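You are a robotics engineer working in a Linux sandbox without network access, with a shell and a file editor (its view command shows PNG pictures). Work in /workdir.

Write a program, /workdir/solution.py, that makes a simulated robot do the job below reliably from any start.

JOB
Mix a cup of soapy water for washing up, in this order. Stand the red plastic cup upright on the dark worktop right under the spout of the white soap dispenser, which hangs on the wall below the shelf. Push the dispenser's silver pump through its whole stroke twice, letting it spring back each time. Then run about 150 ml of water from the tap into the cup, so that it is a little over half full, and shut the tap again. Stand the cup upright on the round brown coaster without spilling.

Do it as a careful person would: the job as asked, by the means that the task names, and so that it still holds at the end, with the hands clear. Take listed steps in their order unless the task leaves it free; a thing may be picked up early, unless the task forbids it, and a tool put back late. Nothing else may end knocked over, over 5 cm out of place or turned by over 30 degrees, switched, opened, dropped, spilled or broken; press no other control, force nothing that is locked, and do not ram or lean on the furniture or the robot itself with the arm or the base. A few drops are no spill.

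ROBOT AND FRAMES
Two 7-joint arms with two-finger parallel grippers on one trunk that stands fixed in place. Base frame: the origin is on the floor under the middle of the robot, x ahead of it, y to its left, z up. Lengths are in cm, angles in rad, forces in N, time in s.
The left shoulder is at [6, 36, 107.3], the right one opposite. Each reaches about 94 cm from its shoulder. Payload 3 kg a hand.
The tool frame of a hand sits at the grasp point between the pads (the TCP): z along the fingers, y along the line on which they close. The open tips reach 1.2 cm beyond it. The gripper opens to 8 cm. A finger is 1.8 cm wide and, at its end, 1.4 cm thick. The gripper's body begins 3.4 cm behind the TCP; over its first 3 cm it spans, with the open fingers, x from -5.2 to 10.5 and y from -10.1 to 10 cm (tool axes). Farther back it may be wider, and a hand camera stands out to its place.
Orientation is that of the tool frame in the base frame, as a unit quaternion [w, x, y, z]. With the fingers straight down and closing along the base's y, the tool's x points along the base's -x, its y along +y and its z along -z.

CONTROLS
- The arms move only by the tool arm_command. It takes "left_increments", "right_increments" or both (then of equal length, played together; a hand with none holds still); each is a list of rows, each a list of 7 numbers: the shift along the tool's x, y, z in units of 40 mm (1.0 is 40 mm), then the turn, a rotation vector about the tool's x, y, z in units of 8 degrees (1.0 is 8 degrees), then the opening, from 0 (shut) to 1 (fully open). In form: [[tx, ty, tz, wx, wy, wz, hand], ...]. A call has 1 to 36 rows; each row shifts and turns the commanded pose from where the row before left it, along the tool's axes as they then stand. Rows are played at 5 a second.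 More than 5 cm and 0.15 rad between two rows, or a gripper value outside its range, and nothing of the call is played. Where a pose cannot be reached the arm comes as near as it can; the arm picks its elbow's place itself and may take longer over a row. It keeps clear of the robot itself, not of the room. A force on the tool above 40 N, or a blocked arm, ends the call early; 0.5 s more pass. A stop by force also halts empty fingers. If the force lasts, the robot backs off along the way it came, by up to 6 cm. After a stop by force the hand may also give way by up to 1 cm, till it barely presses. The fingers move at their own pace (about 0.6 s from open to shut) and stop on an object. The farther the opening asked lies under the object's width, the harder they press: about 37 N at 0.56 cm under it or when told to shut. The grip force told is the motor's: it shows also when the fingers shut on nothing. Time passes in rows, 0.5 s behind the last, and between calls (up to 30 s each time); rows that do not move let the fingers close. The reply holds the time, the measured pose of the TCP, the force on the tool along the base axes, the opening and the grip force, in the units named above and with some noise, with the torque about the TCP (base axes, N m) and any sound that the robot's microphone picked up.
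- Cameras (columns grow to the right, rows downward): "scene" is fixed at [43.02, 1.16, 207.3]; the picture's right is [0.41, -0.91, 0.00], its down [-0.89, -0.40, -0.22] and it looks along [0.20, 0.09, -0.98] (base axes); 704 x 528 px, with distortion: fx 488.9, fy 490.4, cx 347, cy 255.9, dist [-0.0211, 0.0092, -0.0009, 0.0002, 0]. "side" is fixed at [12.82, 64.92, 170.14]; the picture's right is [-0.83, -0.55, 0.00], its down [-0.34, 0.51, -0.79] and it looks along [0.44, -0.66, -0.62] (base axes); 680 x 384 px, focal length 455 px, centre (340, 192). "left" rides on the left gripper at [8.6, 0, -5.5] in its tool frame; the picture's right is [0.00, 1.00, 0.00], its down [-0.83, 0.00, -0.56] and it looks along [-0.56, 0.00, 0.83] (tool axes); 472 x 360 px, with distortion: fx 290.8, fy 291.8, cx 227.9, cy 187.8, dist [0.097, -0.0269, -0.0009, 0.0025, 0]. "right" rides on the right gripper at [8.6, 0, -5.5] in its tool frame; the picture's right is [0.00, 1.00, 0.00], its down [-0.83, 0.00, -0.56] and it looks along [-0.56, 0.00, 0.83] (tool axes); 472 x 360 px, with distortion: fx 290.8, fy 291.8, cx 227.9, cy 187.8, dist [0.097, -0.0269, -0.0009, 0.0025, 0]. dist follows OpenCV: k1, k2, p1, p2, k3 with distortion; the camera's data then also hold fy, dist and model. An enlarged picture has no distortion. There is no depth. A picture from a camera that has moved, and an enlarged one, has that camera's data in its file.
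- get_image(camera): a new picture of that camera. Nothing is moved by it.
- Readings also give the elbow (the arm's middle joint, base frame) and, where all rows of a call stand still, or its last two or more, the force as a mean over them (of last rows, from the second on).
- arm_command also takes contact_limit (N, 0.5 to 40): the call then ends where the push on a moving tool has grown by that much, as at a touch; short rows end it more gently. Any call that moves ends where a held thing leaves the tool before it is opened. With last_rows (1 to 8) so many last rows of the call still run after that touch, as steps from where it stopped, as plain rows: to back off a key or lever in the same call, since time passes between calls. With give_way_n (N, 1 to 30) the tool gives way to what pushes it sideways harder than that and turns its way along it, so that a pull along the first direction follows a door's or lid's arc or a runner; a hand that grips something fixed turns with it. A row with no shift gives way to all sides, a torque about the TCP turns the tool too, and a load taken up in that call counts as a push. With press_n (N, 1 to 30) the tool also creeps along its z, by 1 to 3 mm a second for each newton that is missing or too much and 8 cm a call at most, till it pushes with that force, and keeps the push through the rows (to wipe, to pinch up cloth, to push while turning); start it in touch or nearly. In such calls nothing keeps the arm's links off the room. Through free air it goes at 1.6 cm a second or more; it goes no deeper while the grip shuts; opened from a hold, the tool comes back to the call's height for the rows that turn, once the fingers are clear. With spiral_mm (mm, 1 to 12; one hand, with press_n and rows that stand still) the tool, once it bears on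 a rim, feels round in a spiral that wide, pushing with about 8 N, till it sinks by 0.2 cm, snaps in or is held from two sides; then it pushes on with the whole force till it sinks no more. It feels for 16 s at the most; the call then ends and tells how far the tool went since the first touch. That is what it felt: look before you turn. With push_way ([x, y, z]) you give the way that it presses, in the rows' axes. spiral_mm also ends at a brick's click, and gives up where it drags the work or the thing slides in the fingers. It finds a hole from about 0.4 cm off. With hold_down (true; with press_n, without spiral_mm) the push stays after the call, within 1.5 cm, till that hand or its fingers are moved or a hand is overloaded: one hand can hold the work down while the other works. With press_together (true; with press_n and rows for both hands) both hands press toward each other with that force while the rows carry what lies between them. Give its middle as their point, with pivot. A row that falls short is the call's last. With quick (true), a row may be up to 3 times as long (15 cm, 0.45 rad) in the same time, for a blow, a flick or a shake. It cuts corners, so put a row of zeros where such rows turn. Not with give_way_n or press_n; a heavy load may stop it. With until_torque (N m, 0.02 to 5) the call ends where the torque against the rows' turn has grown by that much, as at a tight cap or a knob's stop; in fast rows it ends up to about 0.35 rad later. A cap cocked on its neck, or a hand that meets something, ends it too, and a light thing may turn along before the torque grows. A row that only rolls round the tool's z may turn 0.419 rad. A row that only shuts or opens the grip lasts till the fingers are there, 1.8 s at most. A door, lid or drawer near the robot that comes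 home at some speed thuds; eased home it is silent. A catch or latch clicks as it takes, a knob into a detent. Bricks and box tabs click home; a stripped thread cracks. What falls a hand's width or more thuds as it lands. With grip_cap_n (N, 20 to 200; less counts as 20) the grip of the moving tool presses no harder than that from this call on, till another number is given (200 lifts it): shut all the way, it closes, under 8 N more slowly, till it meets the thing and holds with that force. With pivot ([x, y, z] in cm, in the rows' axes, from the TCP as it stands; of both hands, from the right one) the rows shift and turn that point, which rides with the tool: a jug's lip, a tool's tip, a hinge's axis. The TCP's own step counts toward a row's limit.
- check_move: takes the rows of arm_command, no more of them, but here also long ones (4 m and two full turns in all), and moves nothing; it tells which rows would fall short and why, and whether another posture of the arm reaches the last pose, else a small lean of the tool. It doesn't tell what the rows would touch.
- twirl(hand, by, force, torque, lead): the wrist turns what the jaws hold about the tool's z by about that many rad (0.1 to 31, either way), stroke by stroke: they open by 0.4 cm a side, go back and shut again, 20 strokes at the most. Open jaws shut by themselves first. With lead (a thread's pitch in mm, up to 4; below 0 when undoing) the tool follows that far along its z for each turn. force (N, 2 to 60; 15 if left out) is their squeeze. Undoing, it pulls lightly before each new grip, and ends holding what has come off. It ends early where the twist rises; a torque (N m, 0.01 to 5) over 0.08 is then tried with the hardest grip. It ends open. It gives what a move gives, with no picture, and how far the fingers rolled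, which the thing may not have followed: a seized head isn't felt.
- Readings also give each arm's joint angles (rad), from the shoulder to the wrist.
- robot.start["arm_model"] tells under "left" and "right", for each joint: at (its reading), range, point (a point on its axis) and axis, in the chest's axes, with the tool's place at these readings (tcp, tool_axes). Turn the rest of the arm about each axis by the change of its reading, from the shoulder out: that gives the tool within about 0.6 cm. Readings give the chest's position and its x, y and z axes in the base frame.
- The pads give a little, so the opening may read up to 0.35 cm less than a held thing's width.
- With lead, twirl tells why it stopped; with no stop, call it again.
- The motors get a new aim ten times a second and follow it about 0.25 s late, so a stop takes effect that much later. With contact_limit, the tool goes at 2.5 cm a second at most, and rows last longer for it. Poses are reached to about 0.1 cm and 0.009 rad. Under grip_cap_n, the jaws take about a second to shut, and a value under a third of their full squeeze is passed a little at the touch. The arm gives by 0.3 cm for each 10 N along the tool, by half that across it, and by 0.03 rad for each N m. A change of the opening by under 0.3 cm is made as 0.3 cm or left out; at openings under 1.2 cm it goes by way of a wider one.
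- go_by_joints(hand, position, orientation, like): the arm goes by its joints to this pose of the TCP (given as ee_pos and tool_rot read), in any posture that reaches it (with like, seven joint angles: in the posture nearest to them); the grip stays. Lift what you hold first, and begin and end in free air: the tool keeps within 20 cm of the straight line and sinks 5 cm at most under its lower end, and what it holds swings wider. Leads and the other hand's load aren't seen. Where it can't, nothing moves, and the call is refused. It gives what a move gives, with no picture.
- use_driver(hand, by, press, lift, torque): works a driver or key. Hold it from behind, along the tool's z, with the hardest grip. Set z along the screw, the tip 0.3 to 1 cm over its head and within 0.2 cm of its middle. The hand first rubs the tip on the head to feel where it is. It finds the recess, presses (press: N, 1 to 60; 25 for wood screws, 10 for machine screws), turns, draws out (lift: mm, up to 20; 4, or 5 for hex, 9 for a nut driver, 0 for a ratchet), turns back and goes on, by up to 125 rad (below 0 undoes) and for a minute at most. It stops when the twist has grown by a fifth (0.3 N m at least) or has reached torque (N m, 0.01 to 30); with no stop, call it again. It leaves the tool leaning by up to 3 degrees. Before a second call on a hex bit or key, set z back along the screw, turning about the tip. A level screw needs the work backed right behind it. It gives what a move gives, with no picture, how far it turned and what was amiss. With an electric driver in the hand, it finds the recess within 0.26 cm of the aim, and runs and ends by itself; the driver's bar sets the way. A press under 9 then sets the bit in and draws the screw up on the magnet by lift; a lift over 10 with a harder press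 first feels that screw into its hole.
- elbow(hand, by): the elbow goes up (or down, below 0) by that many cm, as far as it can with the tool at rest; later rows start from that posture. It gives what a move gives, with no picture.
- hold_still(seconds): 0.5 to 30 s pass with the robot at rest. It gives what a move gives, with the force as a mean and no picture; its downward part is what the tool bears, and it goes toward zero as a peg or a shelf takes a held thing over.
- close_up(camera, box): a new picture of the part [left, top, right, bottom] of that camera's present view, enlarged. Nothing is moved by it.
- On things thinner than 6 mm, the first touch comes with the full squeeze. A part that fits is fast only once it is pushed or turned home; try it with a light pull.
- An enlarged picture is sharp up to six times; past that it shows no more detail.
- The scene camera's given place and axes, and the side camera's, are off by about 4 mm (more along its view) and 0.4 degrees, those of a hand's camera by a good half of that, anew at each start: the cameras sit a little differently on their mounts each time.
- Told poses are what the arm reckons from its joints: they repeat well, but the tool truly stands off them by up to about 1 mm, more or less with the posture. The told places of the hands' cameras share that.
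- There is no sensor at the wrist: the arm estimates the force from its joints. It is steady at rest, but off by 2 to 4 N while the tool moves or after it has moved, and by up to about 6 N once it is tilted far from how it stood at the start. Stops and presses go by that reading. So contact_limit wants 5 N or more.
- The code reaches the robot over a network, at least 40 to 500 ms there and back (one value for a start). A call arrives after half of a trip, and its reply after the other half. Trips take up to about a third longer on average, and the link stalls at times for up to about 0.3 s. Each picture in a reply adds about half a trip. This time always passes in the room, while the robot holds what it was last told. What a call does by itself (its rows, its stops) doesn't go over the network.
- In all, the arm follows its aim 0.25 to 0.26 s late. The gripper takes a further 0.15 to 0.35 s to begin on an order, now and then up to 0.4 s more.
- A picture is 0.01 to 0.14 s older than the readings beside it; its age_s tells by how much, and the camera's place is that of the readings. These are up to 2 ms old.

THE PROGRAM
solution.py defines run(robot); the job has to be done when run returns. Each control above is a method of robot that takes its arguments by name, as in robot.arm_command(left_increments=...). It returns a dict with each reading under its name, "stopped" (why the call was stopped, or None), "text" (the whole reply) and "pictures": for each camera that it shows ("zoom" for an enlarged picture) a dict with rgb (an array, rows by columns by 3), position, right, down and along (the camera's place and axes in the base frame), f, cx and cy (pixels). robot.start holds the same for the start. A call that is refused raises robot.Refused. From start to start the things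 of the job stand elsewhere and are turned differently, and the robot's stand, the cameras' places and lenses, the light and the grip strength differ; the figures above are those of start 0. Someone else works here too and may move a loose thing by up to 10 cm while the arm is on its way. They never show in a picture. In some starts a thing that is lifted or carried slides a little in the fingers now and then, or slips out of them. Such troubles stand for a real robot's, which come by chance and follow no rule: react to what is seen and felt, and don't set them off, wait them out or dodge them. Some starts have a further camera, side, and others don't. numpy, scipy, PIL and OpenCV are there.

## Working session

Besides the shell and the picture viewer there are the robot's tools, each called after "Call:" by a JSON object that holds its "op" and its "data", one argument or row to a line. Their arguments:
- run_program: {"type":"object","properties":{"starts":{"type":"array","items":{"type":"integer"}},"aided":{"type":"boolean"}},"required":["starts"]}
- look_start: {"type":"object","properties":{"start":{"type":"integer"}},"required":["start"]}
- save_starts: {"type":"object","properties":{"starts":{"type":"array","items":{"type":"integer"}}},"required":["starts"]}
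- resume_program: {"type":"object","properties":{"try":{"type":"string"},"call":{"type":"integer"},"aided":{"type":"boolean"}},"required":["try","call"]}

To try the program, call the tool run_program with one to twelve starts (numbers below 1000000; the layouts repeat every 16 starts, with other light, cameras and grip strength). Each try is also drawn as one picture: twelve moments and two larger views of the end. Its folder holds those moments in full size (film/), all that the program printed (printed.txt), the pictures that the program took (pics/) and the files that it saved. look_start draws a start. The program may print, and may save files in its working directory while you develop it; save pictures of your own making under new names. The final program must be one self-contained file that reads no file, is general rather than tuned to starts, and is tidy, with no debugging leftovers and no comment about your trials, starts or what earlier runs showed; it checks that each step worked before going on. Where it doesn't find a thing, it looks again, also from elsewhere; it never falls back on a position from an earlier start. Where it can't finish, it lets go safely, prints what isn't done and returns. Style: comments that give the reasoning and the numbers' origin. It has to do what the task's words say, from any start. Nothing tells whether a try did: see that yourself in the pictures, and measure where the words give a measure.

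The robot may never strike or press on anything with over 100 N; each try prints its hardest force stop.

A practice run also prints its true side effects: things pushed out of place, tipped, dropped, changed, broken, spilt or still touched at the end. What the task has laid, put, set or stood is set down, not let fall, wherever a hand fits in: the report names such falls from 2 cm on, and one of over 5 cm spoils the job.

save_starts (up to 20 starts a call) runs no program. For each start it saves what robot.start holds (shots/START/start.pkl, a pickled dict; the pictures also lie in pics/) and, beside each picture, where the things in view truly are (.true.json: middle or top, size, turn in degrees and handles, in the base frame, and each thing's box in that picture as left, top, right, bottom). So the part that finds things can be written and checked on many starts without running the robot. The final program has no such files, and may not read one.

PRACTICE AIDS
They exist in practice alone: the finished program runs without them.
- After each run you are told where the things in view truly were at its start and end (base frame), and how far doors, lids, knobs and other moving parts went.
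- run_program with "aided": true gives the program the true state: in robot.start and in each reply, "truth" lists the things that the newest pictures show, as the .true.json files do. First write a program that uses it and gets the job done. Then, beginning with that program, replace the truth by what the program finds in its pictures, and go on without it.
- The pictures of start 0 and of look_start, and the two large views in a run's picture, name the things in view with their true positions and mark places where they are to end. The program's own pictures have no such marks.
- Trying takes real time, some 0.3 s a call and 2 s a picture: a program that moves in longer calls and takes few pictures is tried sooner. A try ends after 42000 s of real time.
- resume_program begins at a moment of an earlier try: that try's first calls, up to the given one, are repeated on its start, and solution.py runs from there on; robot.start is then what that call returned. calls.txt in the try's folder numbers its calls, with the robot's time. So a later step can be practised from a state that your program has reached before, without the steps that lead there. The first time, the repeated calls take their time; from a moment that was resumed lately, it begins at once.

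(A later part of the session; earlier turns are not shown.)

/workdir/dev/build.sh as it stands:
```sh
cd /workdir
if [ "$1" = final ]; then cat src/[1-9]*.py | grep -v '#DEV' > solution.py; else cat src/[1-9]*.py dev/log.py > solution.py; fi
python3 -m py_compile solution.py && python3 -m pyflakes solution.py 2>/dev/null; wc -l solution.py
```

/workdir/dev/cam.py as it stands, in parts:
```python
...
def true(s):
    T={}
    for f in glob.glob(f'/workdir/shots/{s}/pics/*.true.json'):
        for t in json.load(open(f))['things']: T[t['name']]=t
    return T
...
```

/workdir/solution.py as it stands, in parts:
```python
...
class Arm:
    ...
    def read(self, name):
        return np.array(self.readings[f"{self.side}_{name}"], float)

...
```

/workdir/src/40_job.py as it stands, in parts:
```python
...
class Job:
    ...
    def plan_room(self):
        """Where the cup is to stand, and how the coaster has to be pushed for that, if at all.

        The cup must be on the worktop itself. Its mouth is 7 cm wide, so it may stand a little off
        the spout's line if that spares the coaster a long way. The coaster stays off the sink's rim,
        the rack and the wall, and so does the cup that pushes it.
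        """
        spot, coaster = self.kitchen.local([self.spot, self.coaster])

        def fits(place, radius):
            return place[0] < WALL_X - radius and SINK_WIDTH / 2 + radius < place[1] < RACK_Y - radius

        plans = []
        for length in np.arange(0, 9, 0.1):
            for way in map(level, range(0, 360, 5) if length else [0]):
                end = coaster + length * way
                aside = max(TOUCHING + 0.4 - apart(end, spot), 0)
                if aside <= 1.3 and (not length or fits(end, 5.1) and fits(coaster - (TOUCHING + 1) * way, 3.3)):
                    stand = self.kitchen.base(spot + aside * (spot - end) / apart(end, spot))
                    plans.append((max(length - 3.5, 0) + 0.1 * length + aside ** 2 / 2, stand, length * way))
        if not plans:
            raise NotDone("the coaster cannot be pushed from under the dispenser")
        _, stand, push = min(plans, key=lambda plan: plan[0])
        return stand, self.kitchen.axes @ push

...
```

Call:
{"op": "run_program", "data": {
  "starts": [123,124,126,128,129,130,131,132,133,135,136,143]
}}

```text
start 123: the program ran to its end; ended at 456 s after 308 calls; force stops 0; side effects: none; picture: runs/032_start123/film.png
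truly, at the start (base frame, cm): plastic cup middle [34.6, 14.5, 96.0], turned -113.0 degrees; spot under the soap dispenser top [73.0, 16.0, 91.0], turned -90.0 degrees; dish soap pump middle [74.4, 16.0, 121.9], slid to -0.0 (shut 0.0, open 1.1); coaster middle [53.0, 16.0, 91.3], turned -148.0 degrees; tumbler middle [72.6, 23.0, 161.6], turned -90.0 degrees; tumbler middle [72.6, 14.0, 161.6], turned -90.0 degrees; tumbler middle [72.6, 5.0, 161.6], turned -90.0 degrees
truly, at the end (base frame, cm): plastic cup middle [52.5, 16.1, 96.6], turned -118.0 degrees; spot under the soap dispenser top [73.0, 16.0, 91.0], turned -90.0 degrees; dish soap pump middle [74.4, 16.0, 121.9], slid to -0.0 (shut 0.0, open 1.1); coaster middle [53.0, 16.0, 91.3], turned -148.0 degrees; tap spout middle [70.0, -22.0, 118.2], turned to -0.0 degrees (shut 0.0, open 60.0); tumbler middle [72.6, 14.0, 161.6], turned -90.0 degrees; tumbler middle [72.6, 23.0, 161.6], turned -90.0 degrees; tumbler middle [72.6, 5.0, 161.6], turned -90.0 degrees; tap lever middle [77.8, -28.0, 98.2], turned to 0.0 degrees (shut 0.0, open 40.0); sponge middle [37.5, 28.0, 92.6]; ice tub lid middle [52.0, -80.0, 94.3], turned -90.0 degrees
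truly, parts that move: dish soap pump slides from 0 (shut) to 11 (open) mm: -0 at the start, -0 to 11 on the way, -0 at the end; tap spout turns from 0 (shut) to 60 (open) degrees: 0 at the start, 0 to 0 on the way, -0 at the end; tap lever turns from 0 (shut) to 40 (open) degrees: 0 at the start, 0 to 4 on the way, 0 at the end
The last look shows 158 ml.
The cup of soapy water stands on the coaster.

start 124: the program ran to its end; ended at 376 s after 269 calls; force stops 0; side effects: none; picture: runs/032_start124/film.png
truly, at the start (base frame, cm): plastic cup middle [44.4, 14.1, 96.0], turned 142.0 degrees; spot under the soap dispenser top [78.0, 21.0, 91.0], turned -90.0 degrees; dish soap pump middle [79.4, 21.0, 121.9], slid to -0.0 (shut 0.0, open 1.1); coaster middle [57.9, 19.7, 91.3], turned 95.0 degrees; tap spout middle [75.0, -17.0, 118.2], turned to 0.0 degrees (shut 0.0, open 60.0)
truly, at the end (base frame, cm): plastic cup middle [58.0, 19.6, 96.6], turned 142.0 degrees; spot under the soap dispenser top [78.0, 21.0, 91.0], turned -90.0 degrees; dish soap pump middle [79.4, 21.0, 121.9], slid to -0.0 (shut 0.0, open 1.1); coaster middle [57.9, 19.7, 91.3], turned 95.0 degrees; tap spout middle [75.0, -17.0, 118.2], turned to -0.0 degrees (shut 0.0, open 60.0); tap lever middle [82.8, -23.0, 98.2], turned to -0.0 degrees (shut 0.0, open 40.0); sponge middle [48.3, 33.0, 92.6]; ice tub lid middle [57.0, -75.0, 94.3], turned -90.0 degrees
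truly, parts that move: dish soap pump slides from 0 (shut) to 11 (open) mm: -0 at the start, -0 to 11 on the way, -0 at the end; tap spout turns from 0 (shut) to 60 (open) degrees: 0 at the start, 0 to 0 on the way, -0 at the end; tap lever turns from 0 (shut) to 40 (open) degrees: 0 at the start, 0 to 4.2 on the way, -0 at the end; top sink unit drawer slides from 0 (shut) to 475 (open) mm: 0 at the start, 0 to 0 on the way, 0 at the end
The last look shows 148 ml.
The cup of soapy water stands on the coaster.

start 126: the program ran to its end; ended at 399 s after 284 calls; force stops 0; side effects: none; picture: runs/032_start126/film.png
truly, at the start (base frame, cm): plastic cup middle [36.7, 17.8, 96.0], turned -34.0 degrees; spot under the soap dispenser top [73.0, 21.0, 91.0], turned -90.0 degrees; dish soap pump middle [74.4, 21.0, 121.9], slid to -0.0 (shut 0.0, open 1.1); coaster middle [53.5, 17.1, 91.3], turned -68.0 degrees; tap spout middle [70.0, -17.0, 118.2], turned to 0.0 degrees (shut 0.0, open 60.0); tumbler middle [72.6, 28.0, 161.6], turned -90.0 degrees; tumbler middle [72.6, 19.0, 161.6], turned -90.0 degrees; tumbler middle [72.6, 10.0, 161.6], turned -90.0 degrees
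truly, at the end (base frame, cm): plastic cup middle [53.2, 17.0, 96.6], turned -43.0 degrees; spot under the soap dispenser top [73.0, 21.0, 91.0], turned -90.0 degrees; dish soap pump middle [74.4, 21.0, 121.9], slid to -0.0 (shut 0.0, open 1.1); coaster middle [53.5, 17.1, 91.3], turned -68.0 degrees; tap spout middle [70.0, -17.0, 118.2], turned to -0.0 degrees (shut 0.0, open 60.0); tumbler middle [72.6, 19.0, 161.6], turned -90.0 degrees; tumbler middle [72.6, 28.0, 161.6], turned -90.0 degrees; tumbler middle [72.6, 10.0, 161.6], turned -90.0 degrees; tap lever middle [77.8, -23.0, 98.2], turned to 0.0 degrees (shut 0.0, open 40.0); sponge middle [35.6, 33.0, 92.6]; ice tub lid middle [52.0, -75.0, 94.3], turned -90.0 degrees
truly, parts that move: dish soap pump slides from 0 (shut) to 11 (open) mm: -0 at the start, -0 to 11 on the way, -0 at the end; tap spout turns from 0 (shut) to 60 (open) degrees: 0 at the start, 0 to 0 on the way, -0 at the end; tap lever turns from 0 (shut) to 40 (open) degrees: 0 at the start, 0 to 3.8 on the way, 0 at the end
The last look shows 152 ml.
The cup of soapy water stands on the coaster.

start 128: the program ran to its end; ended at 449 s after 275 calls; force stops 0; side effects: none; picture: runs/032_start128/film.png
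truly, at the start (base frame, cm): plastic cup middle [44.4, 17.7, 96.0], turned 92.0 degrees; spot under the soap dispenser top [78.0, 21.0, 91.0], turned -90.0 degrees; dish soap pump middle [79.4, 21.0, 121.9], slid to -0.0 (shut 0.0, open 1.1); coaster middle [62.9, 25.2, 91.3], turned 157.0 degrees; kitchen timer middle [75.6, 38.0, 158.7], turned -90.0 degrees; tumbler middle [77.6, 28.0, 161.6], turned -90.0 degrees; dial middle [75.6, 38.0, 161.8], turned to 0.0 degrees (shut 0.0, open 355.0); tumbler middle [77.6, 19.0, 161.6], turned -90.0 degrees; tumbler middle [77.6, 10.0, 161.6], turned -90.0 degrees; tap spout middle [75.0, -17.0, 118.2], turned to 0.0 degrees (shut 0.0, open 60.0)
truly, at the end (base frame, cm): plastic cup middle [62.7, 25.2, 96.6], turned 118.0 degrees; spot under the soap dispenser top [78.0, 21.0, 91.0], turned -90.0 degrees; dish soap pump middle [79.4, 21.0, 121.9], slid to -0.0 (shut 0.0, open 1.1); coaster middle [62.9, 25.2, 91.3], turned 157.0 degrees; tap spout middle [75.0, -17.0, 118.2], turned to -0.0 degrees (shut 0.0, open 60.0); tumbler middle [77.6, 19.0, 161.6], turned -90.0 degrees; tumbler middle [77.6, 28.0, 161.6], turned -90.0 degrees; tumbler middle [77.6, 10.0, 161.6], turned -90.0 degrees; tap lever middle [82.8, -23.0, 98.2], turned to -0.0 degrees (shut 0.0, open 40.0); kitchen timer middle [75.6, 38.0, 158.7], turned -90.0 degrees; dial middle [75.6, 38.0, 161.8], turned to 0.0 degrees (shut 0.0, open 355.0); sponge middle [51.6, 33.0, 92.6]; ice tub lid middle [57.0, -75.0, 94.3], turned -90.0 degrees
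truly, parts that move: dish soap pump slides from 0 (shut) to 11 (open) mm: -0 at the start, -0 to 11 on the way, -0 at the end; dial turns from 0 (shut) to 355 (open) degrees: 0 at the start, 0 to 0 on the way, 0 at the end; tap spout turns from 0 (shut) to 60 (open) degrees: 0 at the start, 0 to 0 on the way, -0 at the end; tap lever turns from 0 (shut) to 40 (open) degrees: 0 at the start, 0 to 4.1 on the way, -0 at the end
The last look shows 148 ml.
The cup of soapy water stands on the coaster.

start 129: the program ran to its end; ended at 337 s after 261 calls; force stops 0; side effects: none; picture: runs/032_start129/film.png
truly, at the start (base frame, cm): plastic cup middle [54.9, 15.2, 96.0], turned 77.0 degrees; spot under the soap dispenser top [78.0, 16.0, 91.0], turned -90.0 degrees; dish soap pump middle [79.4, 16.0, 121.9], slid to -0.0 (shut 0.0, open 1.1); coaster middle [69.9, 12.1, 91.3], turned -110.0 degrees; tumbler middle [77.6, 14.0, 161.6], turned -90.0 degrees; tumbler middle [77.6, 23.0, 161.6], turned -90.0 degrees; kitchen timer middle [75.6, 33.0, 158.7], turned -90.0 degrees
truly, at the end (base frame, cm): plastic cup middle [70.2, 12.0, 96.6], turned 77.0 degrees; spot under the soap dispenser top [78.0, 16.0, 91.0], turned -90.0 degrees; dish soap pump middle [79.4, 16.0, 121.9], slid to -0.0 (shut 0.0, open 1.1); coaster middle [69.9, 12.1, 91.3], turned -110.0 degrees; tap spout middle [75.0, -22.0, 118.2], turned to -0.0 degrees (shut 0.0, open 60.0); tumbler middle [77.6, 14.0, 161.6], turned -90.0 degrees; tumbler middle [77.6, 23.0, 161.6], turned -90.0 degrees; tumbler middle [77.6, 5.0, 161.6], turned -90.0 degrees; tap lever middle [82.8, -28.0, 98.2], turned to 0.0 degrees (shut 0.0, open 40.0); kitchen timer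 middle [75.6, 33.0, 158.7], turned -90.0 degrees; dial middle [75.6, 33.0, 161.8], turned to 0.0 degrees (shut 0.0, open 355.0); sponge middle [39.8, 28.0, 92.6]; ice tub lid middle [57.0, -80.0, 94.3], turned -90.0 degrees
truly, parts that move: dish soap pump slides from 0 (shut) to 11 (open) mm: -0 at the start, -0 to 11 on the way, -0 at the end; tap spout turns from 0 (shut) to 60 (open) degrees: 0 at the start, 0 to 0 on the way, -0 at the end; tap lever turns from 0 (shut) to 40 (open) degrees: 0 at the start, 0 to 4.3 on the way, 0 at the end; dial turns from 0 (shut) to 355 (open) degrees: 0 at the start, 0 to 0 on the way, 0 at the end
The last look shows 145 ml.
The cup of soapy water stands on the coaster.

start 130: the program ran to its end; ended at 375 s after 289 calls; force stops 0; side effects: none; picture: runs/032_start130/film.png
truly, at the start (base frame, cm): plastic cup middle [46.4, 14.6, 96.0], turned 42.0 degrees; spot under the soap dispenser top [73.0, 21.0, 91.0], turned -90.0 degrees; dish soap pump middle [74.4, 21.0, 121.9], slid to -0.0 (shut 0.0, open 1.1); coaster middle [66.3, 17.3, 91.3], turned -59.0 degrees; tap spout middle [70.0, -17.0, 118.2], turned to 0.0 degrees (shut 0.0, open 60.0); tumbler middle [72.6, 19.0, 161.6], turned -90.0 degrees; tumbler middle [72.6, 28.0, 161.6], turned -90.0 degrees; kitchen timer middle [70.6, 38.0, 158.7], turned -90.0 degrees; tumbler middle [72.6, 10.0, 161.6], turned -90.0 degrees; dial middle [70.6, 38.0, 161.8], turned to 0.0 degrees (shut 0.0, open 355.0)
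truly, at the end (base frame, cm): plastic cup middle [66.3, 17.5, 96.6], turned 43.0 degrees; spot under the soap dispenser top [73.0, 21.0, 91.0], turned -90.0 degrees; dish soap pump middle [74.4, 21.0, 121.9], slid to -0.0 (shut 0.0, open 1.1); coaster middle [66.3, 17.3, 91.3], turned -59.0 degrees; tap spout middle [70.0, -17.0, 118.2], turned to 0.0 degrees (shut 0.0, open 60.0); tumbler middle [72.6, 19.0, 161.6], turned -90.0 degrees; tumbler middle [72.6, 28.0, 161.6], turned -90.0 degrees; tumbler middle [72.6, 10.0, 161.6], turned -90.0 degrees; tap lever middle [77.8, -23.0, 98.2], turned to 0.0 degrees (shut 0.0, open 40.0); kitchen timer middle [70.6, 38.0, 158.7], turned -90.0 degrees; sponge middle [45.1, 33.0, 92.6]; dial middle [70.6, 38.0, 161.8], turned to 0.0 degrees (shut 0.0, open 355.0); ice tub lid middle [52.0, -75.0, 94.3], turned -90.0 degrees
truly, parts that move: dish soap pump slides from 0 (shut) to 11 (open) mm: -0 at the start, -0 to 11 on the way, -0 at the end; tap spout turns from 0 (shut) to 60 (open) degrees: 0 at the start, 0 to 0 on the way, 0 at the end; dial turns from 0 (shut) to 355 (open) degrees: 0 at the start, 0 to 0 on the way, 0 at the end; tap lever turns from 0 (shut) to 40 (open) degrees: 0 at the start, 0 to 4.5 on the way, 0 at the end
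The last look shows 148 ml.
The cup of soapy water stands on the coaster.

start 131: the program ran to its end; ended at 440 s after 291 calls; force stops 0; side effects: none; picture: runs/032_start131/film.png
truly, at the start (base frame, cm): plastic cup middle [46.1, 10.5, 96.0], turned 65.0 degrees; spot under the soap dispenser top [73.0, 16.0, 91.0], turned -90.0 degrees; dish soap pump middle [74.4, 16.0, 121.9], slid to -0.0 (shut 0.0, open 1.1); coaster middle [72.8, 11.0, 91.3], turned -133.0 degrees; tumbler middle [72.6, 14.0, 161.6], turned -90.0 degrees; tumbler middle [72.6, 5.0, 161.6], turned -90.0 degrees
truly, at the end (base frame, cm): plastic cup middle [77.2, 10.8, 96.6], turned 65.0 degrees; spot under the soap dispenser top [73.0, 16.0, 91.0], turned -90.0 degrees; dish soap pump middle [74.4, 16.0, 121.9], slid to -0.0 (shut 0.0, open 1.1); coaster middle [77.3, 10.8, 91.3], turned -135.0 degrees; tap spout middle [70.0, -22.0, 118.2], turned to 0.0 degrees (shut 0.0, open 60.0); tumbler middle [72.6, 14.0, 161.6], turned -90.0 degrees; tumbler middle [72.6, 5.0, 161.6], turned -90.0 degrees; tap lever middle [77.8, -28.0, 98.2], turned to 0.0 degrees (shut 0.0, open 40.0); sponge middle [40.0, 31.2, 92.6]
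truly, parts that move: dish soap pump slides from 0 (shut) to 11 (open) mm: -0 at the start, -0 to 11 on the way, -0 at the end; tap spout turns from 0 (shut) to 60 (open) degrees: 0 at the start, 0 to 0 on the way, 0 at the end; tap lever turns from 0 (shut) to 40 (open) degrees: 0 at the start, 0 to 5 on the way, 0 at the end
The last look shows 155 ml.
The cup of soapy water stands on the coaster.

start 132: the program ran to its end; ended at 428 s after 251 calls; force stops 0; side effects: none; picture: runs/032_start132/film.png
truly, at the start (base frame, cm): plastic cup middle [40.7, 27.6, 96.0], turned 3.0 degrees; spot under the soap dispenser top [73.0, 26.0, 91.0], turned -90.0 degrees; dish soap pump middle [74.4, 26.0, 121.9], slid to -0.0 (shut 0.0, open 1.1); coaster middle [52.6, 19.0, 91.5], turned -5.0 degrees; tumbler middle [72.6, 24.0, 161.6], turned -90.0 degrees; tumbler middle [72.6, 15.0, 161.6], turned -90.0 degrees; tap spout middle [70.0, -12.0, 118.2], turned to 0.0 degrees (shut 0.0, open 60.0)
truly, at the end (base frame, cm): plastic cup middle [52.5, 19.1, 96.8], turned -17.0 degrees; spot under the soap dispenser top [73.0, 26.0, 91.0], turned -90.0 degrees; dish soap pump middle [74.4, 26.0, 121.9], slid to -0.0 (shut 0.0, open 1.1); coaster middle [52.6, 19.0, 91.5], turned -5.0 degrees; tap spout middle [70.0, -12.0, 118.2], turned to 0.0 degrees (shut 0.0, open 60.0); tumbler middle [72.6, 24.0, 161.6], turned -90.0 degrees; tumbler middle [72.6, 15.0, 161.6], turned -90.0 degrees; tap lever middle [77.8, -18.0, 98.2], turned to 0.0 degrees (shut 0.0, open 40.0); sponge middle [44.0, 38.0, 92.6]
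truly, parts that move: dish soap pump slides from 0 (shut) to 11 (open) mm: -0 at the start, -0 to 11 on the way, -0 at the end; tap spout turns from 0 (shut) to 60 (open) degrees: 0 at the start, 0 to 0 on the way, 0 at the end; tap lever turns from 0 (shut) to 40 (open) degrees: 0 at the start, 0 to 4.2 on the way, 0 at the end
The last look shows 145 ml.
The cup of soapy water stands on the coaster.

start 133: the program ran to its end; ended at 408 s after 289 calls; force stops 0; side effects: none; picture: runs/032_start133/film.png
truly, at the start (base frame, cm): plastic cup middle [31.8, 29.2, 96.0], turned -141.0 degrees; spot under the soap dispenser top [73.0, 21.0, 91.0], turned -90.0 degrees; dish soap pump middle [74.4, 21.0, 121.9], slid to -0.0 (shut 0.0, open 1.1); coaster middle [37.0, 16.8, 91.3], turned -172.0 degrees; tumbler middle [72.6, 19.0, 161.6], turned -90.0 degrees; sponge middle [43.0, 33.0, 92.6]; tumbler middle [72.6, 10.0, 161.6], turned -90.0 degrees
truly, at the end (base frame, cm): plastic cup middle [37.0, 16.9, 96.6], turned 179.0 degrees; spot under the soap dispenser top [73.0, 21.0, 91.0], turned -90.0 degrees; dish soap pump middle [74.4, 21.0, 121.9], slid to -0.0 (shut 0.0, open 1.1); coaster middle [37.0, 16.8, 91.3], turned -172.0 degrees; tap spout middle [70.0, -17.0, 118.2], turned to 0.0 degrees (shut 0.0, open 60.0); tumbler middle [72.6, 19.0, 161.6], turned -90.0 degrees; tumbler middle [72.6, 10.0, 161.6], turned -90.0 degrees; tap lever middle [77.8, -23.0, 98.2], turned to 0.0 degrees (shut 0.0, open 40.0); sponge middle [43.0, 33.0, 92.6]
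truly, parts that move: dish soap pump slides from 0 (shut) to 11 (open) mm: -0 at the start, -0 to 11 on the way, -0 at the end; tap spout turns from 0 (shut) to 60 (open) degrees: 0 at the start, 0 to 0 on the way, 0 at the end; tap lever turns from 0 (shut) to 40 (open) degrees: 0 at the start, 0 to 4.2 on the way, 0 at the end; top sink unit drawer slides from 0 (shut) to 475 (open) mm: 0 at the start, 0 to 0 on the way, 0 at the end
The last look shows 151 ml.
The cup of soapy water stands on the coaster.

start 135: the program ran to its end; ended at 377 s after 270 calls; force stops 0; side effects: none; picture: runs/032_start135/film.png
truly, at the start (base frame, cm): plastic cup middle [33.7, 18.2, 96.0], turned -110.0 degrees; spot under the soap dispenser top [78.0, 21.0, 91.0], turned -90.0 degrees; dish soap pump middle [79.4, 21.0, 121.9], slid to -0.0 (shut 0.0, open 1.1); coaster middle [51.2, 22.6, 91.3], turned -109.0 degrees; tumbler middle [77.6, 10.0, 161.6], turned -90.0 degrees; sponge middle [39.1, 33.0, 92.6]
truly, at the end (base frame, cm): plastic cup middle [50.9, 22.4, 96.6], turned -110.0 degrees; spot under the soap dispenser top [78.0, 21.0, 91.0], turned -90.0 degrees; dish soap pump middle [79.4, 21.0, 121.9], slid to -0.0 (shut 0.0, open 1.1); coaster middle [51.2, 22.6, 91.3], turned -109.0 degrees; tap spout middle [75.0, -17.0, 118.2], turned to -0.0 degrees (shut 0.0, open 60.0); tumbler middle [77.6, 10.0, 161.6], turned -90.0 degrees; tap lever middle [82.8, -23.0, 98.2], turned to 0.0 degrees (shut 0.0, open 40.0); ice tub lid middle [57.0, -75.0, 94.3], turned -90.0 degrees; sponge middle [39.1, 33.0, 92.6]
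truly, parts that move: dish soap pump slides from 0 (shut) to 11 (open) mm: -0 at the start, -0 to 11 on the way, -0 at the end; tap spout turns from 0 (shut) to 60 (open) degrees: 0 at the start, 0 to 0 on the way, -0 at the end; tap lever turns from 0 (shut) to 40 (open) degrees: 0 at the start, 0 to 4.5 on the way, 0 at the end; top sink unit drawer slides from 0 (shut) to 475 (open) mm: 0 at the start, 0 to 0 on the way, 0 at the end
The last look shows 148 ml.
The cup of soapy water stands on the coaster.

start 136: the program ran to its end; ended at 405 s after 294 calls; force stops 0; side effects: none; picture: runs/032_start136/film.png
truly, at the start (base frame, cm): plastic cup middle [35.1, 11.3, 96.0], turned -23.0 degrees; spot under the soap dispenser top [73.0, 16.0, 91.0], turned -90.0 degrees; dish soap pump middle [74.4, 16.0, 121.9], slid to -0.0 (shut 0.0, open 1.1); coaster middle [78.1, 17.3, 91.3], turned 13.0 degrees; tap spout middle [70.0, -22.0, 118.2], turned to 0.0 degrees (shut 0.0, open 60.0); tumbler middle [72.6, 5.0, 161.6], turned -90.0 degrees
truly, at the end (base frame, cm): plastic cup middle [79.0, 20.3, 96.6], turned -3.0 degrees; spot under the soap dispenser top [73.0, 16.0, 91.0], turned -90.0 degrees; dish soap pump middle [74.4, 16.0, 121.9], slid to -0.0 (shut 0.0, open 1.1); coaster middle [79.1, 20.4, 91.3], turned 11.0 degrees; tap spout middle [70.0, -22.0, 118.2], turned to 0.0 degrees (shut 0.0, open 60.0); tumbler middle [72.6, 5.0, 161.6], turned -90.0 degrees; tap lever middle [77.8, -28.0, 98.2], turned to 0.0 degrees (shut 0.0, open 40.0); sponge middle [46.3, 28.0, 92.6]; ice tub lid middle [52.0, -80.0, 94.3], turned -90.0 degrees
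truly, parts that move: dish soap pump slides from 0 (shut) to 11 (open) mm: -0 at the start, -0 to 11 on the way, -0 at the end; tap spout turns from 0 (shut) to 60 (open) degrees: 0 at the start, 0 to 0 on the way, 0 at the end; tap lever turns from 0 (shut) to 40 (open) degrees: 0 at the start, 0 to 4.2 on the way, 0 at the end
The last look shows 149 ml.
The cup of soapy water stands on the coaster.

start 143: the program ran to its end; ended at 432 s after 270 calls; force stops 0; side effects: none; picture: runs/032_start143/film.png
truly, at the start (base frame, cm): plastic cup middle [34.4, 20.5, 96.0], turned 4.0 degrees; spot under the soap dispenser top [73.0, 21.0, 91.0], turned -90.0 degrees; dish soap pump middle [74.4, 21.0, 121.9], slid to -0.0 (shut 0.0, open 1.1); coaster middle [48.5, 26.3, 91.3], turned -106.0 degrees; tap spout middle [70.0, -17.0, 118.2], turned to 0.0 degrees (shut 0.0, open 60.0)
truly, at the end (base frame, cm): plastic cup middle [48.5, 25.9, 96.6], turned 13.0 degrees; spot under the soap dispenser top [73.0, 21.0, 91.0], turned -90.0 degrees; dish soap pump middle [74.4, 21.0, 121.9], slid to -0.0 (shut 0.0, open 1.1); coaster middle [48.5, 26.3, 91.3], turned -106.0 degrees; tap spout middle [70.0, -17.0, 118.2], turned to -0.0 degrees (shut 0.0, open 60.0); tap lever middle [77.8, -23.0, 98.2], turned to 0.0 degrees (shut 0.0, open 40.0); sponge middle [36.9, 33.0, 92.6]; ice tub lid middle [52.0, -75.0, 94.3], turned -90.0 degrees
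truly, parts that move: dish soap pump slides from 0 (shut) to 11 (open) mm: -0 at the start, -0 to 11 on the way, -0 at the end; tap spout turns from 0 (shut) to 60 (open) degrees: 0 at the start, 0 to 0 on the way, -0 at the end; tap lever turns from 0 (shut) to 40 (open) degrees: 0 at the start, 0 to 3.9 on the way, 0 at the end
The last look shows 142 ml.
The cup of soapy water stands on the coaster.
```

```bash
cd /workdir; for r in runs/032_*; do echo $(basename $r) $(grep -E "\] (open|full|drip|gauge|top|level)" $r/trace.txt | sed -E 's/^\[[^]]*\] //; s/ [\[(].*//; s/([0-9]+\.[0-9]{1})[0-9]+/\1/g' | tr '\n' '|'); done; grep -E "survey|plan|down at|hover|slide" runs/032_start131/trace.txt; echo; grep -E "survey|plan|down|hover|slide" runs/032_start132/trace.txt
```

```text
032_start123 open 4 3.6 4|full 4.4 122|drip -0.4|gauge 113.8|top 4.1 8.7|drip -0.2|gauge 158.0|level 158.0|
032_start124 open 4 3.8 4|full 4.3 123|drip 0.5|gauge 134.8|top 4.7 3.2|drip -0.9|gauge 156.6|level 147.7|
032_start126 open 4 4.1 4|full 3.7 121|drip 0.0|gauge 127.7|top 3.9 5.6|drip 1.0|drip 0.1|gauge 155.1|level 152.1|
032_start128 open 4 4.1 5|full 4.0 128|drip -1.0|gauge 144.8|gauge 147.7|top 4.6 1.1|drip -0.4|gauge 152.1|level 147.7|
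032_start129 open 4 4.2 4|full 4.7 126|drip 0.2|gauge 133.3|top 5.0 3.3|drip 0.5|gauge 149.2|level 144.8|
032_start130 open 4 1.9 2|open 5 5.9 21|full 6.1 122|drip -0.2|gauge 122.1|top 6.1 4.5|drip 0.7|gauge 140.5|top 6.1 1.5|drip 0.2|gauge 153.6|level 147.7|
032_start131 open 4 4.8 6|full 5.2 123|drip -0.1|gauge 146.3|gauge 141.9|top 6.1 1.3|drip 0.1|gauge 156.6|level 155.1|
032_start132 open 4 3.9 6|full 4.4 122|drip -0.0|gauge 134.8|top 4.8 3.1|drip 0.4|gauge 149.2|level 144.8|
032_start133 open 4 4.2 5|full 3.8 121|drip 0.1|gauge 139.0|top 4.4 2.5|drip 0.1|gauge 153.6|level 150.7|
032_start135 open 4 3.8 4|full 4.5 121|drip 0.5|gauge 136.2|top 5.1 2.7|drip -0.3|gauge 152.1|level 147.7|
032_start136 open 4 3.8 4|full 4.1 125|drip -0.2|gauge 143.4|gauge 141.9|top 4.7 1.7|drip 0.4|gauge 150.7|level 149.2|
032_start143 open 4 3.4 5|full 4.3 123|drip -0.1|gauge 117.9|top 4.1 7.8|drip -0.9|gauge 149.2|level 141.9|
[16 t22] survey [46.   10.39 91.  ] [72.5  10.85 91.  ] 23
[33 t43] plan [-0.79  1.    0.  ] [ 4.79 -0.38  0.  ]
[70 t96] down at [72.01 16.78 91.  ] [77.03 10.88 91.  ]
[95 t142] down at [72.02 16.75 91.  ] [77.03 10.84 91.  ]
[124 t193] survey [71.66 16.66 91.  ] [76.89 10.76 91.  ] 23
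[282 t422] hover 10.0 [76.89 10.76 91.  ] [77.39 10.86 91.  ] 21.773046875000006
[290 t437] down at [77.01 10.69 91.6 ] [77.07 10.7  91.  ]

[16 t25] survey [40.71 27.46 91.  ] [52.53 18.98 91.  ] 22
[30 t45] plan [0. 0. 0.] [0. 0. 0.]
[52 t77] down [-0.04 -0.01  0.  ] [-1.4  1.1  0.4] True
[57 t86] down at [72.91 26.   91.  ] None
[78 t127] down at [72.91 25.98 91.  ] None
[100 t169] survey [72.77 25.98 91.  ] [52.56 18.98 91.  ] 22
[243 t412] hover 10.0 [52.56 18.98 91.  ] [53.26 18.88 91.  ] 19.231789550781254
[245 t416] down [-0.04 -0.06  0.18] [-1.7  1.2 -1.8] True
[250 t425] down at [52.59 19.13 91.6 ] [52.6  18.97 91.  ]
```

View /workdir/runs/032_start131/film.png

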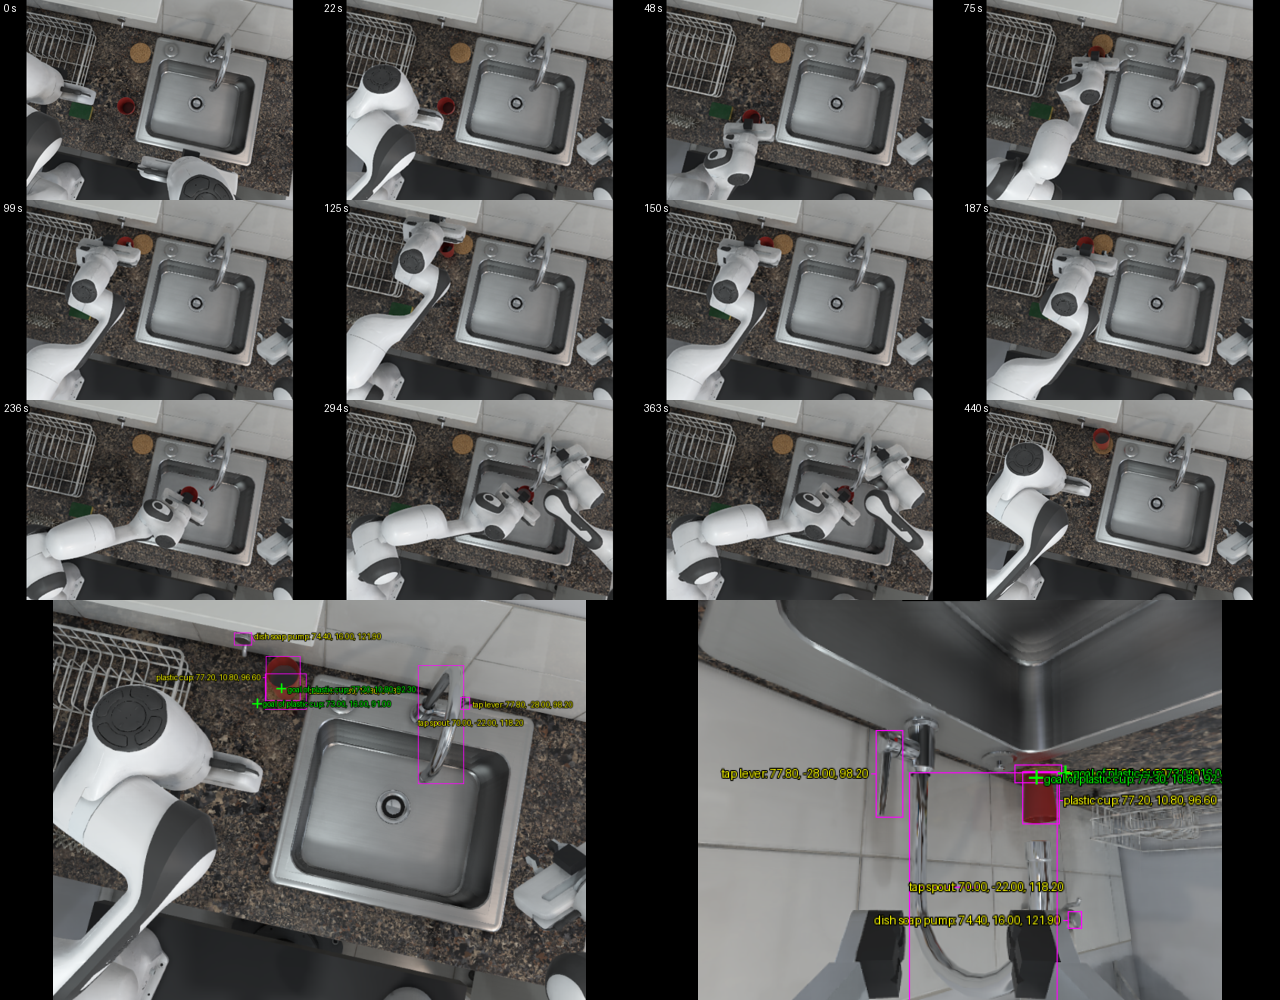

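```bash
cd /workdir; grep -H "\] plan \[" runs/0[123]*/trace.txt | grep -v "\[0. 0. 0.\] \[0. 0. 0.\]" | sed 's/runs.//; s/.trace.txt:\[[^]]*\]//' | tail -40; python3 - <<'E'
import sys; sys.path.insert(0,'dev')
from cam import true
for s in range(16):
    T=true(s); print(s,{k:v for k,v in T['spot under the soap dispenser'].items() if k in('top','size')}, T.get('coaster',{}).get('centre'))
E
```

```text
017_start32 plan [ 0. -0.  0.] [0. 0. 0.]
017_start36 plan [ 0. -0.  0.] [0. 0. 0.]
017_start4 plan [ 0. -0.  0.] [0. 0. 0.]
017_start4 plan [ 0. -0.  0.] [0. 0. 0.]
017_start4 plan [ 0. -0.  0.] [0. 0. 0.]
017_start40 plan [-0.76 -0.61  0.  ] [0.91 3.38 0.  ]
018_start45 plan [ 0. -0.  0.] [0. 0. 0.]
018_start46 plan [ 0. -0.  0.] [0. 0. 0.]
018_start49 plan [ 0. -0.  0.] [0. 0. 0.]
018_start50 plan [0.05 0.03 0.  ] [-0.61 -0.35  0.  ]
018_start51 plan [-0.7   1.01  0.  ] [ 4.73 -0.83  0.  ]
018_start53 plan [ 0. -0.  0.] [0. 0. 0.]
021_start53 plan [ 0. -0.  0.] [0. 0. 0.]
021_start54 plan [0.1  0.03 0.  ] [-1.5  -0.55  0.  ]
021_start56 plan [-0.39 -0.27  0.  ] [1.48 3.17 0.  ]
021_start56 plan [-0.42 -0.29  0.  ] [1.48 3.17 0.  ]
021_start58 plan [0.59 0.43 0.  ] [-2.87 -2.01  0.  ]
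021_start61 plan [ 0. -0.  0.] [0. 0. 0.]
022_start66 plan [0.07 0.04 0.  ] [-0.35 -0.2   0.  ]
022_start67 plan [-0.62  1.08  0.  ] [ 3.67 -0.98  0.  ]
022_start68 plan [ 0. -0.  0.] [0. 0. 0.]
022_start68 plan [ 0. -0.  0.] [0. 0. 0.]
022_start70 plan [0.1  0.03 0.  ] [-1.6  -0.58  0.  ]
022_start72 plan [-0.38 -0.29  0.  ] [1.2  3.29 0.  ]
023_start74 plan [0.56 0.33 0.  ] [-3.03 -1.75  0.  ]
023_start79 plan [ 0. -0.  0.] [0. 0. 0.]
023_start88 plan [-0.54 -0.39  0.  ] [1.2  3.29 0.  ]
024_start40 plan [-0.72 -0.57  0.  ] [0.91 3.38 0.  ]
024_start70 plan [0.08 0.03 0.  ] [-1.5  -0.55  0.  ]
025_start101 plan [ 0. -0.  0.] [0. 0. 0.]
025_start90 plan [0.23 0.14 0.  ] [-3.03 -1.75  0.  ]
025_start97 plan [ 0. -0.  0.] [0. 0. 0.]
025_start98 plan [0.12 0.07 0.  ] [-0.26 -0.15  0.  ]
025_start99 plan [-0.59  1.14  0.  ] [ 3.67 -0.98  0.  ]
032_start124 plan [ 0. -0.  0.] [0. 0. 0.]
032_start129 plan [ 0. -0.  0.] [0. 0. 0.]
032_start130 plan [0.02 0.01 0.  ] [0. 0. 0.]
032_start131 plan [-0.79  1.    0.  ] [ 4.79 -0.38  0.  ]
032_start135 plan [ 0. -0.  0.] [0. 0. 0.]
032_start136 plan [-0.71 -0.57  0.  ] [0.91 3.38 0.  ]
0 {'top': [78.0, 21.0, 91.0], 'size': [15.0, 15.0]} [62.9, 25.2, 91.3]
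1 {'top': [78.0, 16.0, 91.0], 'size': [15.0, 15.0]} [69.9, 12.1, 91.3]
2 {'top': [73.0, 21.0, 91.0], 'size': [15.0, 15.0]} [66.3, 17.3, 91.3]
3 {'top': [73.0, 16.0, 91.0], 'size': [15.0, 15.0]} [72.8, 11.0, 91.3]
4 {'top': [73.0, 26.0, 91.0], 'size': [15.0, 15.0]} [52.6, 19.0, 91.5]
5 {'top': [73.0, 21.0, 91.0], 'size': [15.0, 15.0]} [37.0, 16.8, 91.3]
6 {'top': [83.0, 11.0, 91.0], 'size': [15.0, 15.0]} [77.2, 9.0, 91.3]
7 {'top': [78.0, 21.0, 91.0], 'size': [15.0, 15.0]} [51.2, 22.6, 91.3]
8 {'top': [73.0, 16.0, 91.0], 'size': [15.0, 15.0]} [78.1, 17.3, 91.3]
9 {'top': [83.0, 21.0, 91.0], 'size': [15.0, 15.0]} [59.4, 24.9, 91.3]
10 {'top': [78.0, 16.0, 91.0], 'size': [15.0, 15.0]} [74.5, 13.7, 91.3]
11 {'top': [73.0, 16.0, 91.0], 'size': [15.0, 15.0]} [53.0, 16.0, 91.3]
12 {'top': [78.0, 21.0, 91.0], 'size': [15.0, 15.0]} [57.9, 19.7, 91.3]
13 {'top': [73.0, 26.0, 91.0], 'size': [15.0, 15.0]} [53.8, 31.6, 91.3]
14 {'top': [73.0, 21.0, 91.0], 'size': [15.0, 15.0]} [53.5, 17.1, 91.3]
15 {'top': [73.0, 21.0, 91.0], 'size': [15.0, 15.0]} [48.5, 26.3, 91.3]
```

```bash
cd /workdir; cat > /tmp/p.py <<'E'
import sys,glob,types,numpy as np
for cap in ('1.3','1.7'):
    src=''.join(l for f in sorted(glob.glob('src/[1-9]*.py')) for l in open(f) if '#DEV' not in l).replace('aside <= 1.3','aside <= '+cap)
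    G={}; exec(src,G); rng=np.random.default_rng(0)
    for spot,co in (([73,16],[72.8,11]),([73,16],[78.1,17.3]),([78,16],[74.5,13.7])):
        out=[]
        for _ in range(25):
            n=lambda s:np.append(rng.normal(0,s,2),0)
            j=types.SimpleNamespace(kitchen=G['Kitchen'](np.array(spot+[0.])+[4.8,-38,0]+n(.35),0),spot=np.array(spot+[91.])+n(.1),coaster=np.array(co+[91.])+n(.2))
            st,push=G['Job'].plan_room(j); out.append((np.linalg.norm(push),G['apart'](st,j.spot)))
        print(cap,co,np.round(np.median(out,0),2),np.round(np.max(out,0),2))
E
python3 /tmp/p.py
```

```text
1.3 [72.8, 11] [4.5  1.28] [5.5 1.3]
1.3 [78.1, 17.3] [3.5  0.66] [5.5  1.29]
1.3 [74.5, 13.7] [3.5  0.54] [3.5 0.9]
1.7 [72.8, 11] [3.6  1.56] [4.9  1.69]
1.7 [78.1, 17.3] [3.5  0.66] [3.5  1.58]
1.7 [74.5, 13.7] [3.5  0.54] [3.5 0.9]
```

```bash
cd /workdir; python3 - <<'E'
p='src/40_job.py'; s=open(p).read()
def rep(a,b):
    global s
    assert s.count(a)==1,a
    s=s.replace(a,b)
rep('aside <= 1.3','aside <= 1.7')
rep('''        The cup must be on the worktop itself. Its mouth is 7 cm wide, so it may stand a little off
        the spout's line if that spares the coaster a long way. The coaster stays off the sink's rim,
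        the rack and the wall, and so does the cup that pushes it.
''','''        The cup must be on the worktop itself. It may stand off the spout's line by half its mouth's
        radius if that spares the coaster a long way. The coaster stays off the sink's rim, the rack
        and the wall, and so does the cup that pushes it.
''')
open(p,'w').write(s)
E
sh dev/build.sh final; md5sum solution.py; awk 'length>120' solution.py; grep -nE "trace|DEV|LAST|pickle|open\(|truth" solution.py; diff solution_v029.py solution.py
```

```text
1167 solution.py
30c1acbe2426b1dfeb23159c9ed0e0eb  solution.py
890,892c890,892
<         The cup must be on the worktop itself. Its mouth is 7 cm wide, so it may stand a little off
<         the spout's line if that spares the coaster a long way. The coaster stays off the sink's rim,
<         the rack and the wall, and so does the cup that pushes it.
---
>         The cup must be on the worktop itself. It may stand off the spout's line by half its mouth's
>         radius if that spares the coaster a long way. The coaster stays off the sink's rim, the rack
>         and the wall, and so does the cup that pushes it.
904c904
<                 if aside <= 1.3 and (not length or fits(end, 5.1) and fits(coaster - (TOUCHING + 1) * way, 3.3)):
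---
>                 if aside <= 1.7 and (not length or fits(end, 5.1) and fits(coaster - (TOUCHING + 1) * way, 3.3)):
1033c1033
<             before, flow = flow, rate(loads)
---
>             before, flow = flow, max(rate(loads), 0)
1056,1057c1056,1060
<     def gauge(self):
<         """The ml in the held cup as the right hand's camera sees them, or None."""
---
>     def gauge(self, reckoned):
>         """The ml in the held cup by its waterline, from a second place too if that is far from what was reckoned.
> 
>         Of three figures the middle one counts, and of two the higher, as water cannot be taken out again.
>         """
1058a1062
>         figures = [reckoned]
1062c1066,1067
<             if seen is not None:
---
>             if seen is not None and abs(seen - reckoned) < 20:
>                 figures = [seen]
1063a1069,1070
>             if seen is not None:
>                 figures.append(seen)
1065c1072
<         return seen
---
>         return sorted(figures)[len(figures) // 2]
1081,1084c1088,1089
<             seen = self.gauge()
<             if seen is not None and abs(seen - volume) < 45:    # further off, that edge is not the waterline
<                 volume = seen
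<             if volume > WATER - 4:                              # the shortest run of the tap gives about 8 ml
---
>             volume = self.gauge(volume)
>             if volume > WATER - 4:          # the shortest run of the tap gives about 8 ml
1126a1132,1133
>         if seen is not None and abs(seen - WATER) > 25:
>             print(f"Not done as asked: the cup should hold about {WATER:.0f} ml.")
1141,1142c1148,1153
<     """How fast the load grows, in ml/s."""
<     return np.polyfit(*np.transpose(loads), 1)[0]
---
>     """How fast the load grows, in ml/s. Jumps of the reading beyond its scatter of 0.1 N are left out."""
>     times, values = np.transpose(loads)
>     gains = np.diff(values)
>     usual = np.median(gains / np.diff(times)) * np.diff(times)
>     gains = np.where(np.abs(gains - usual) < 0.1 * ML_PER_NEWTON, gains, usual)
>     return np.polyfit(times, np.cumsum([0, *gains]), 1)[0]
```

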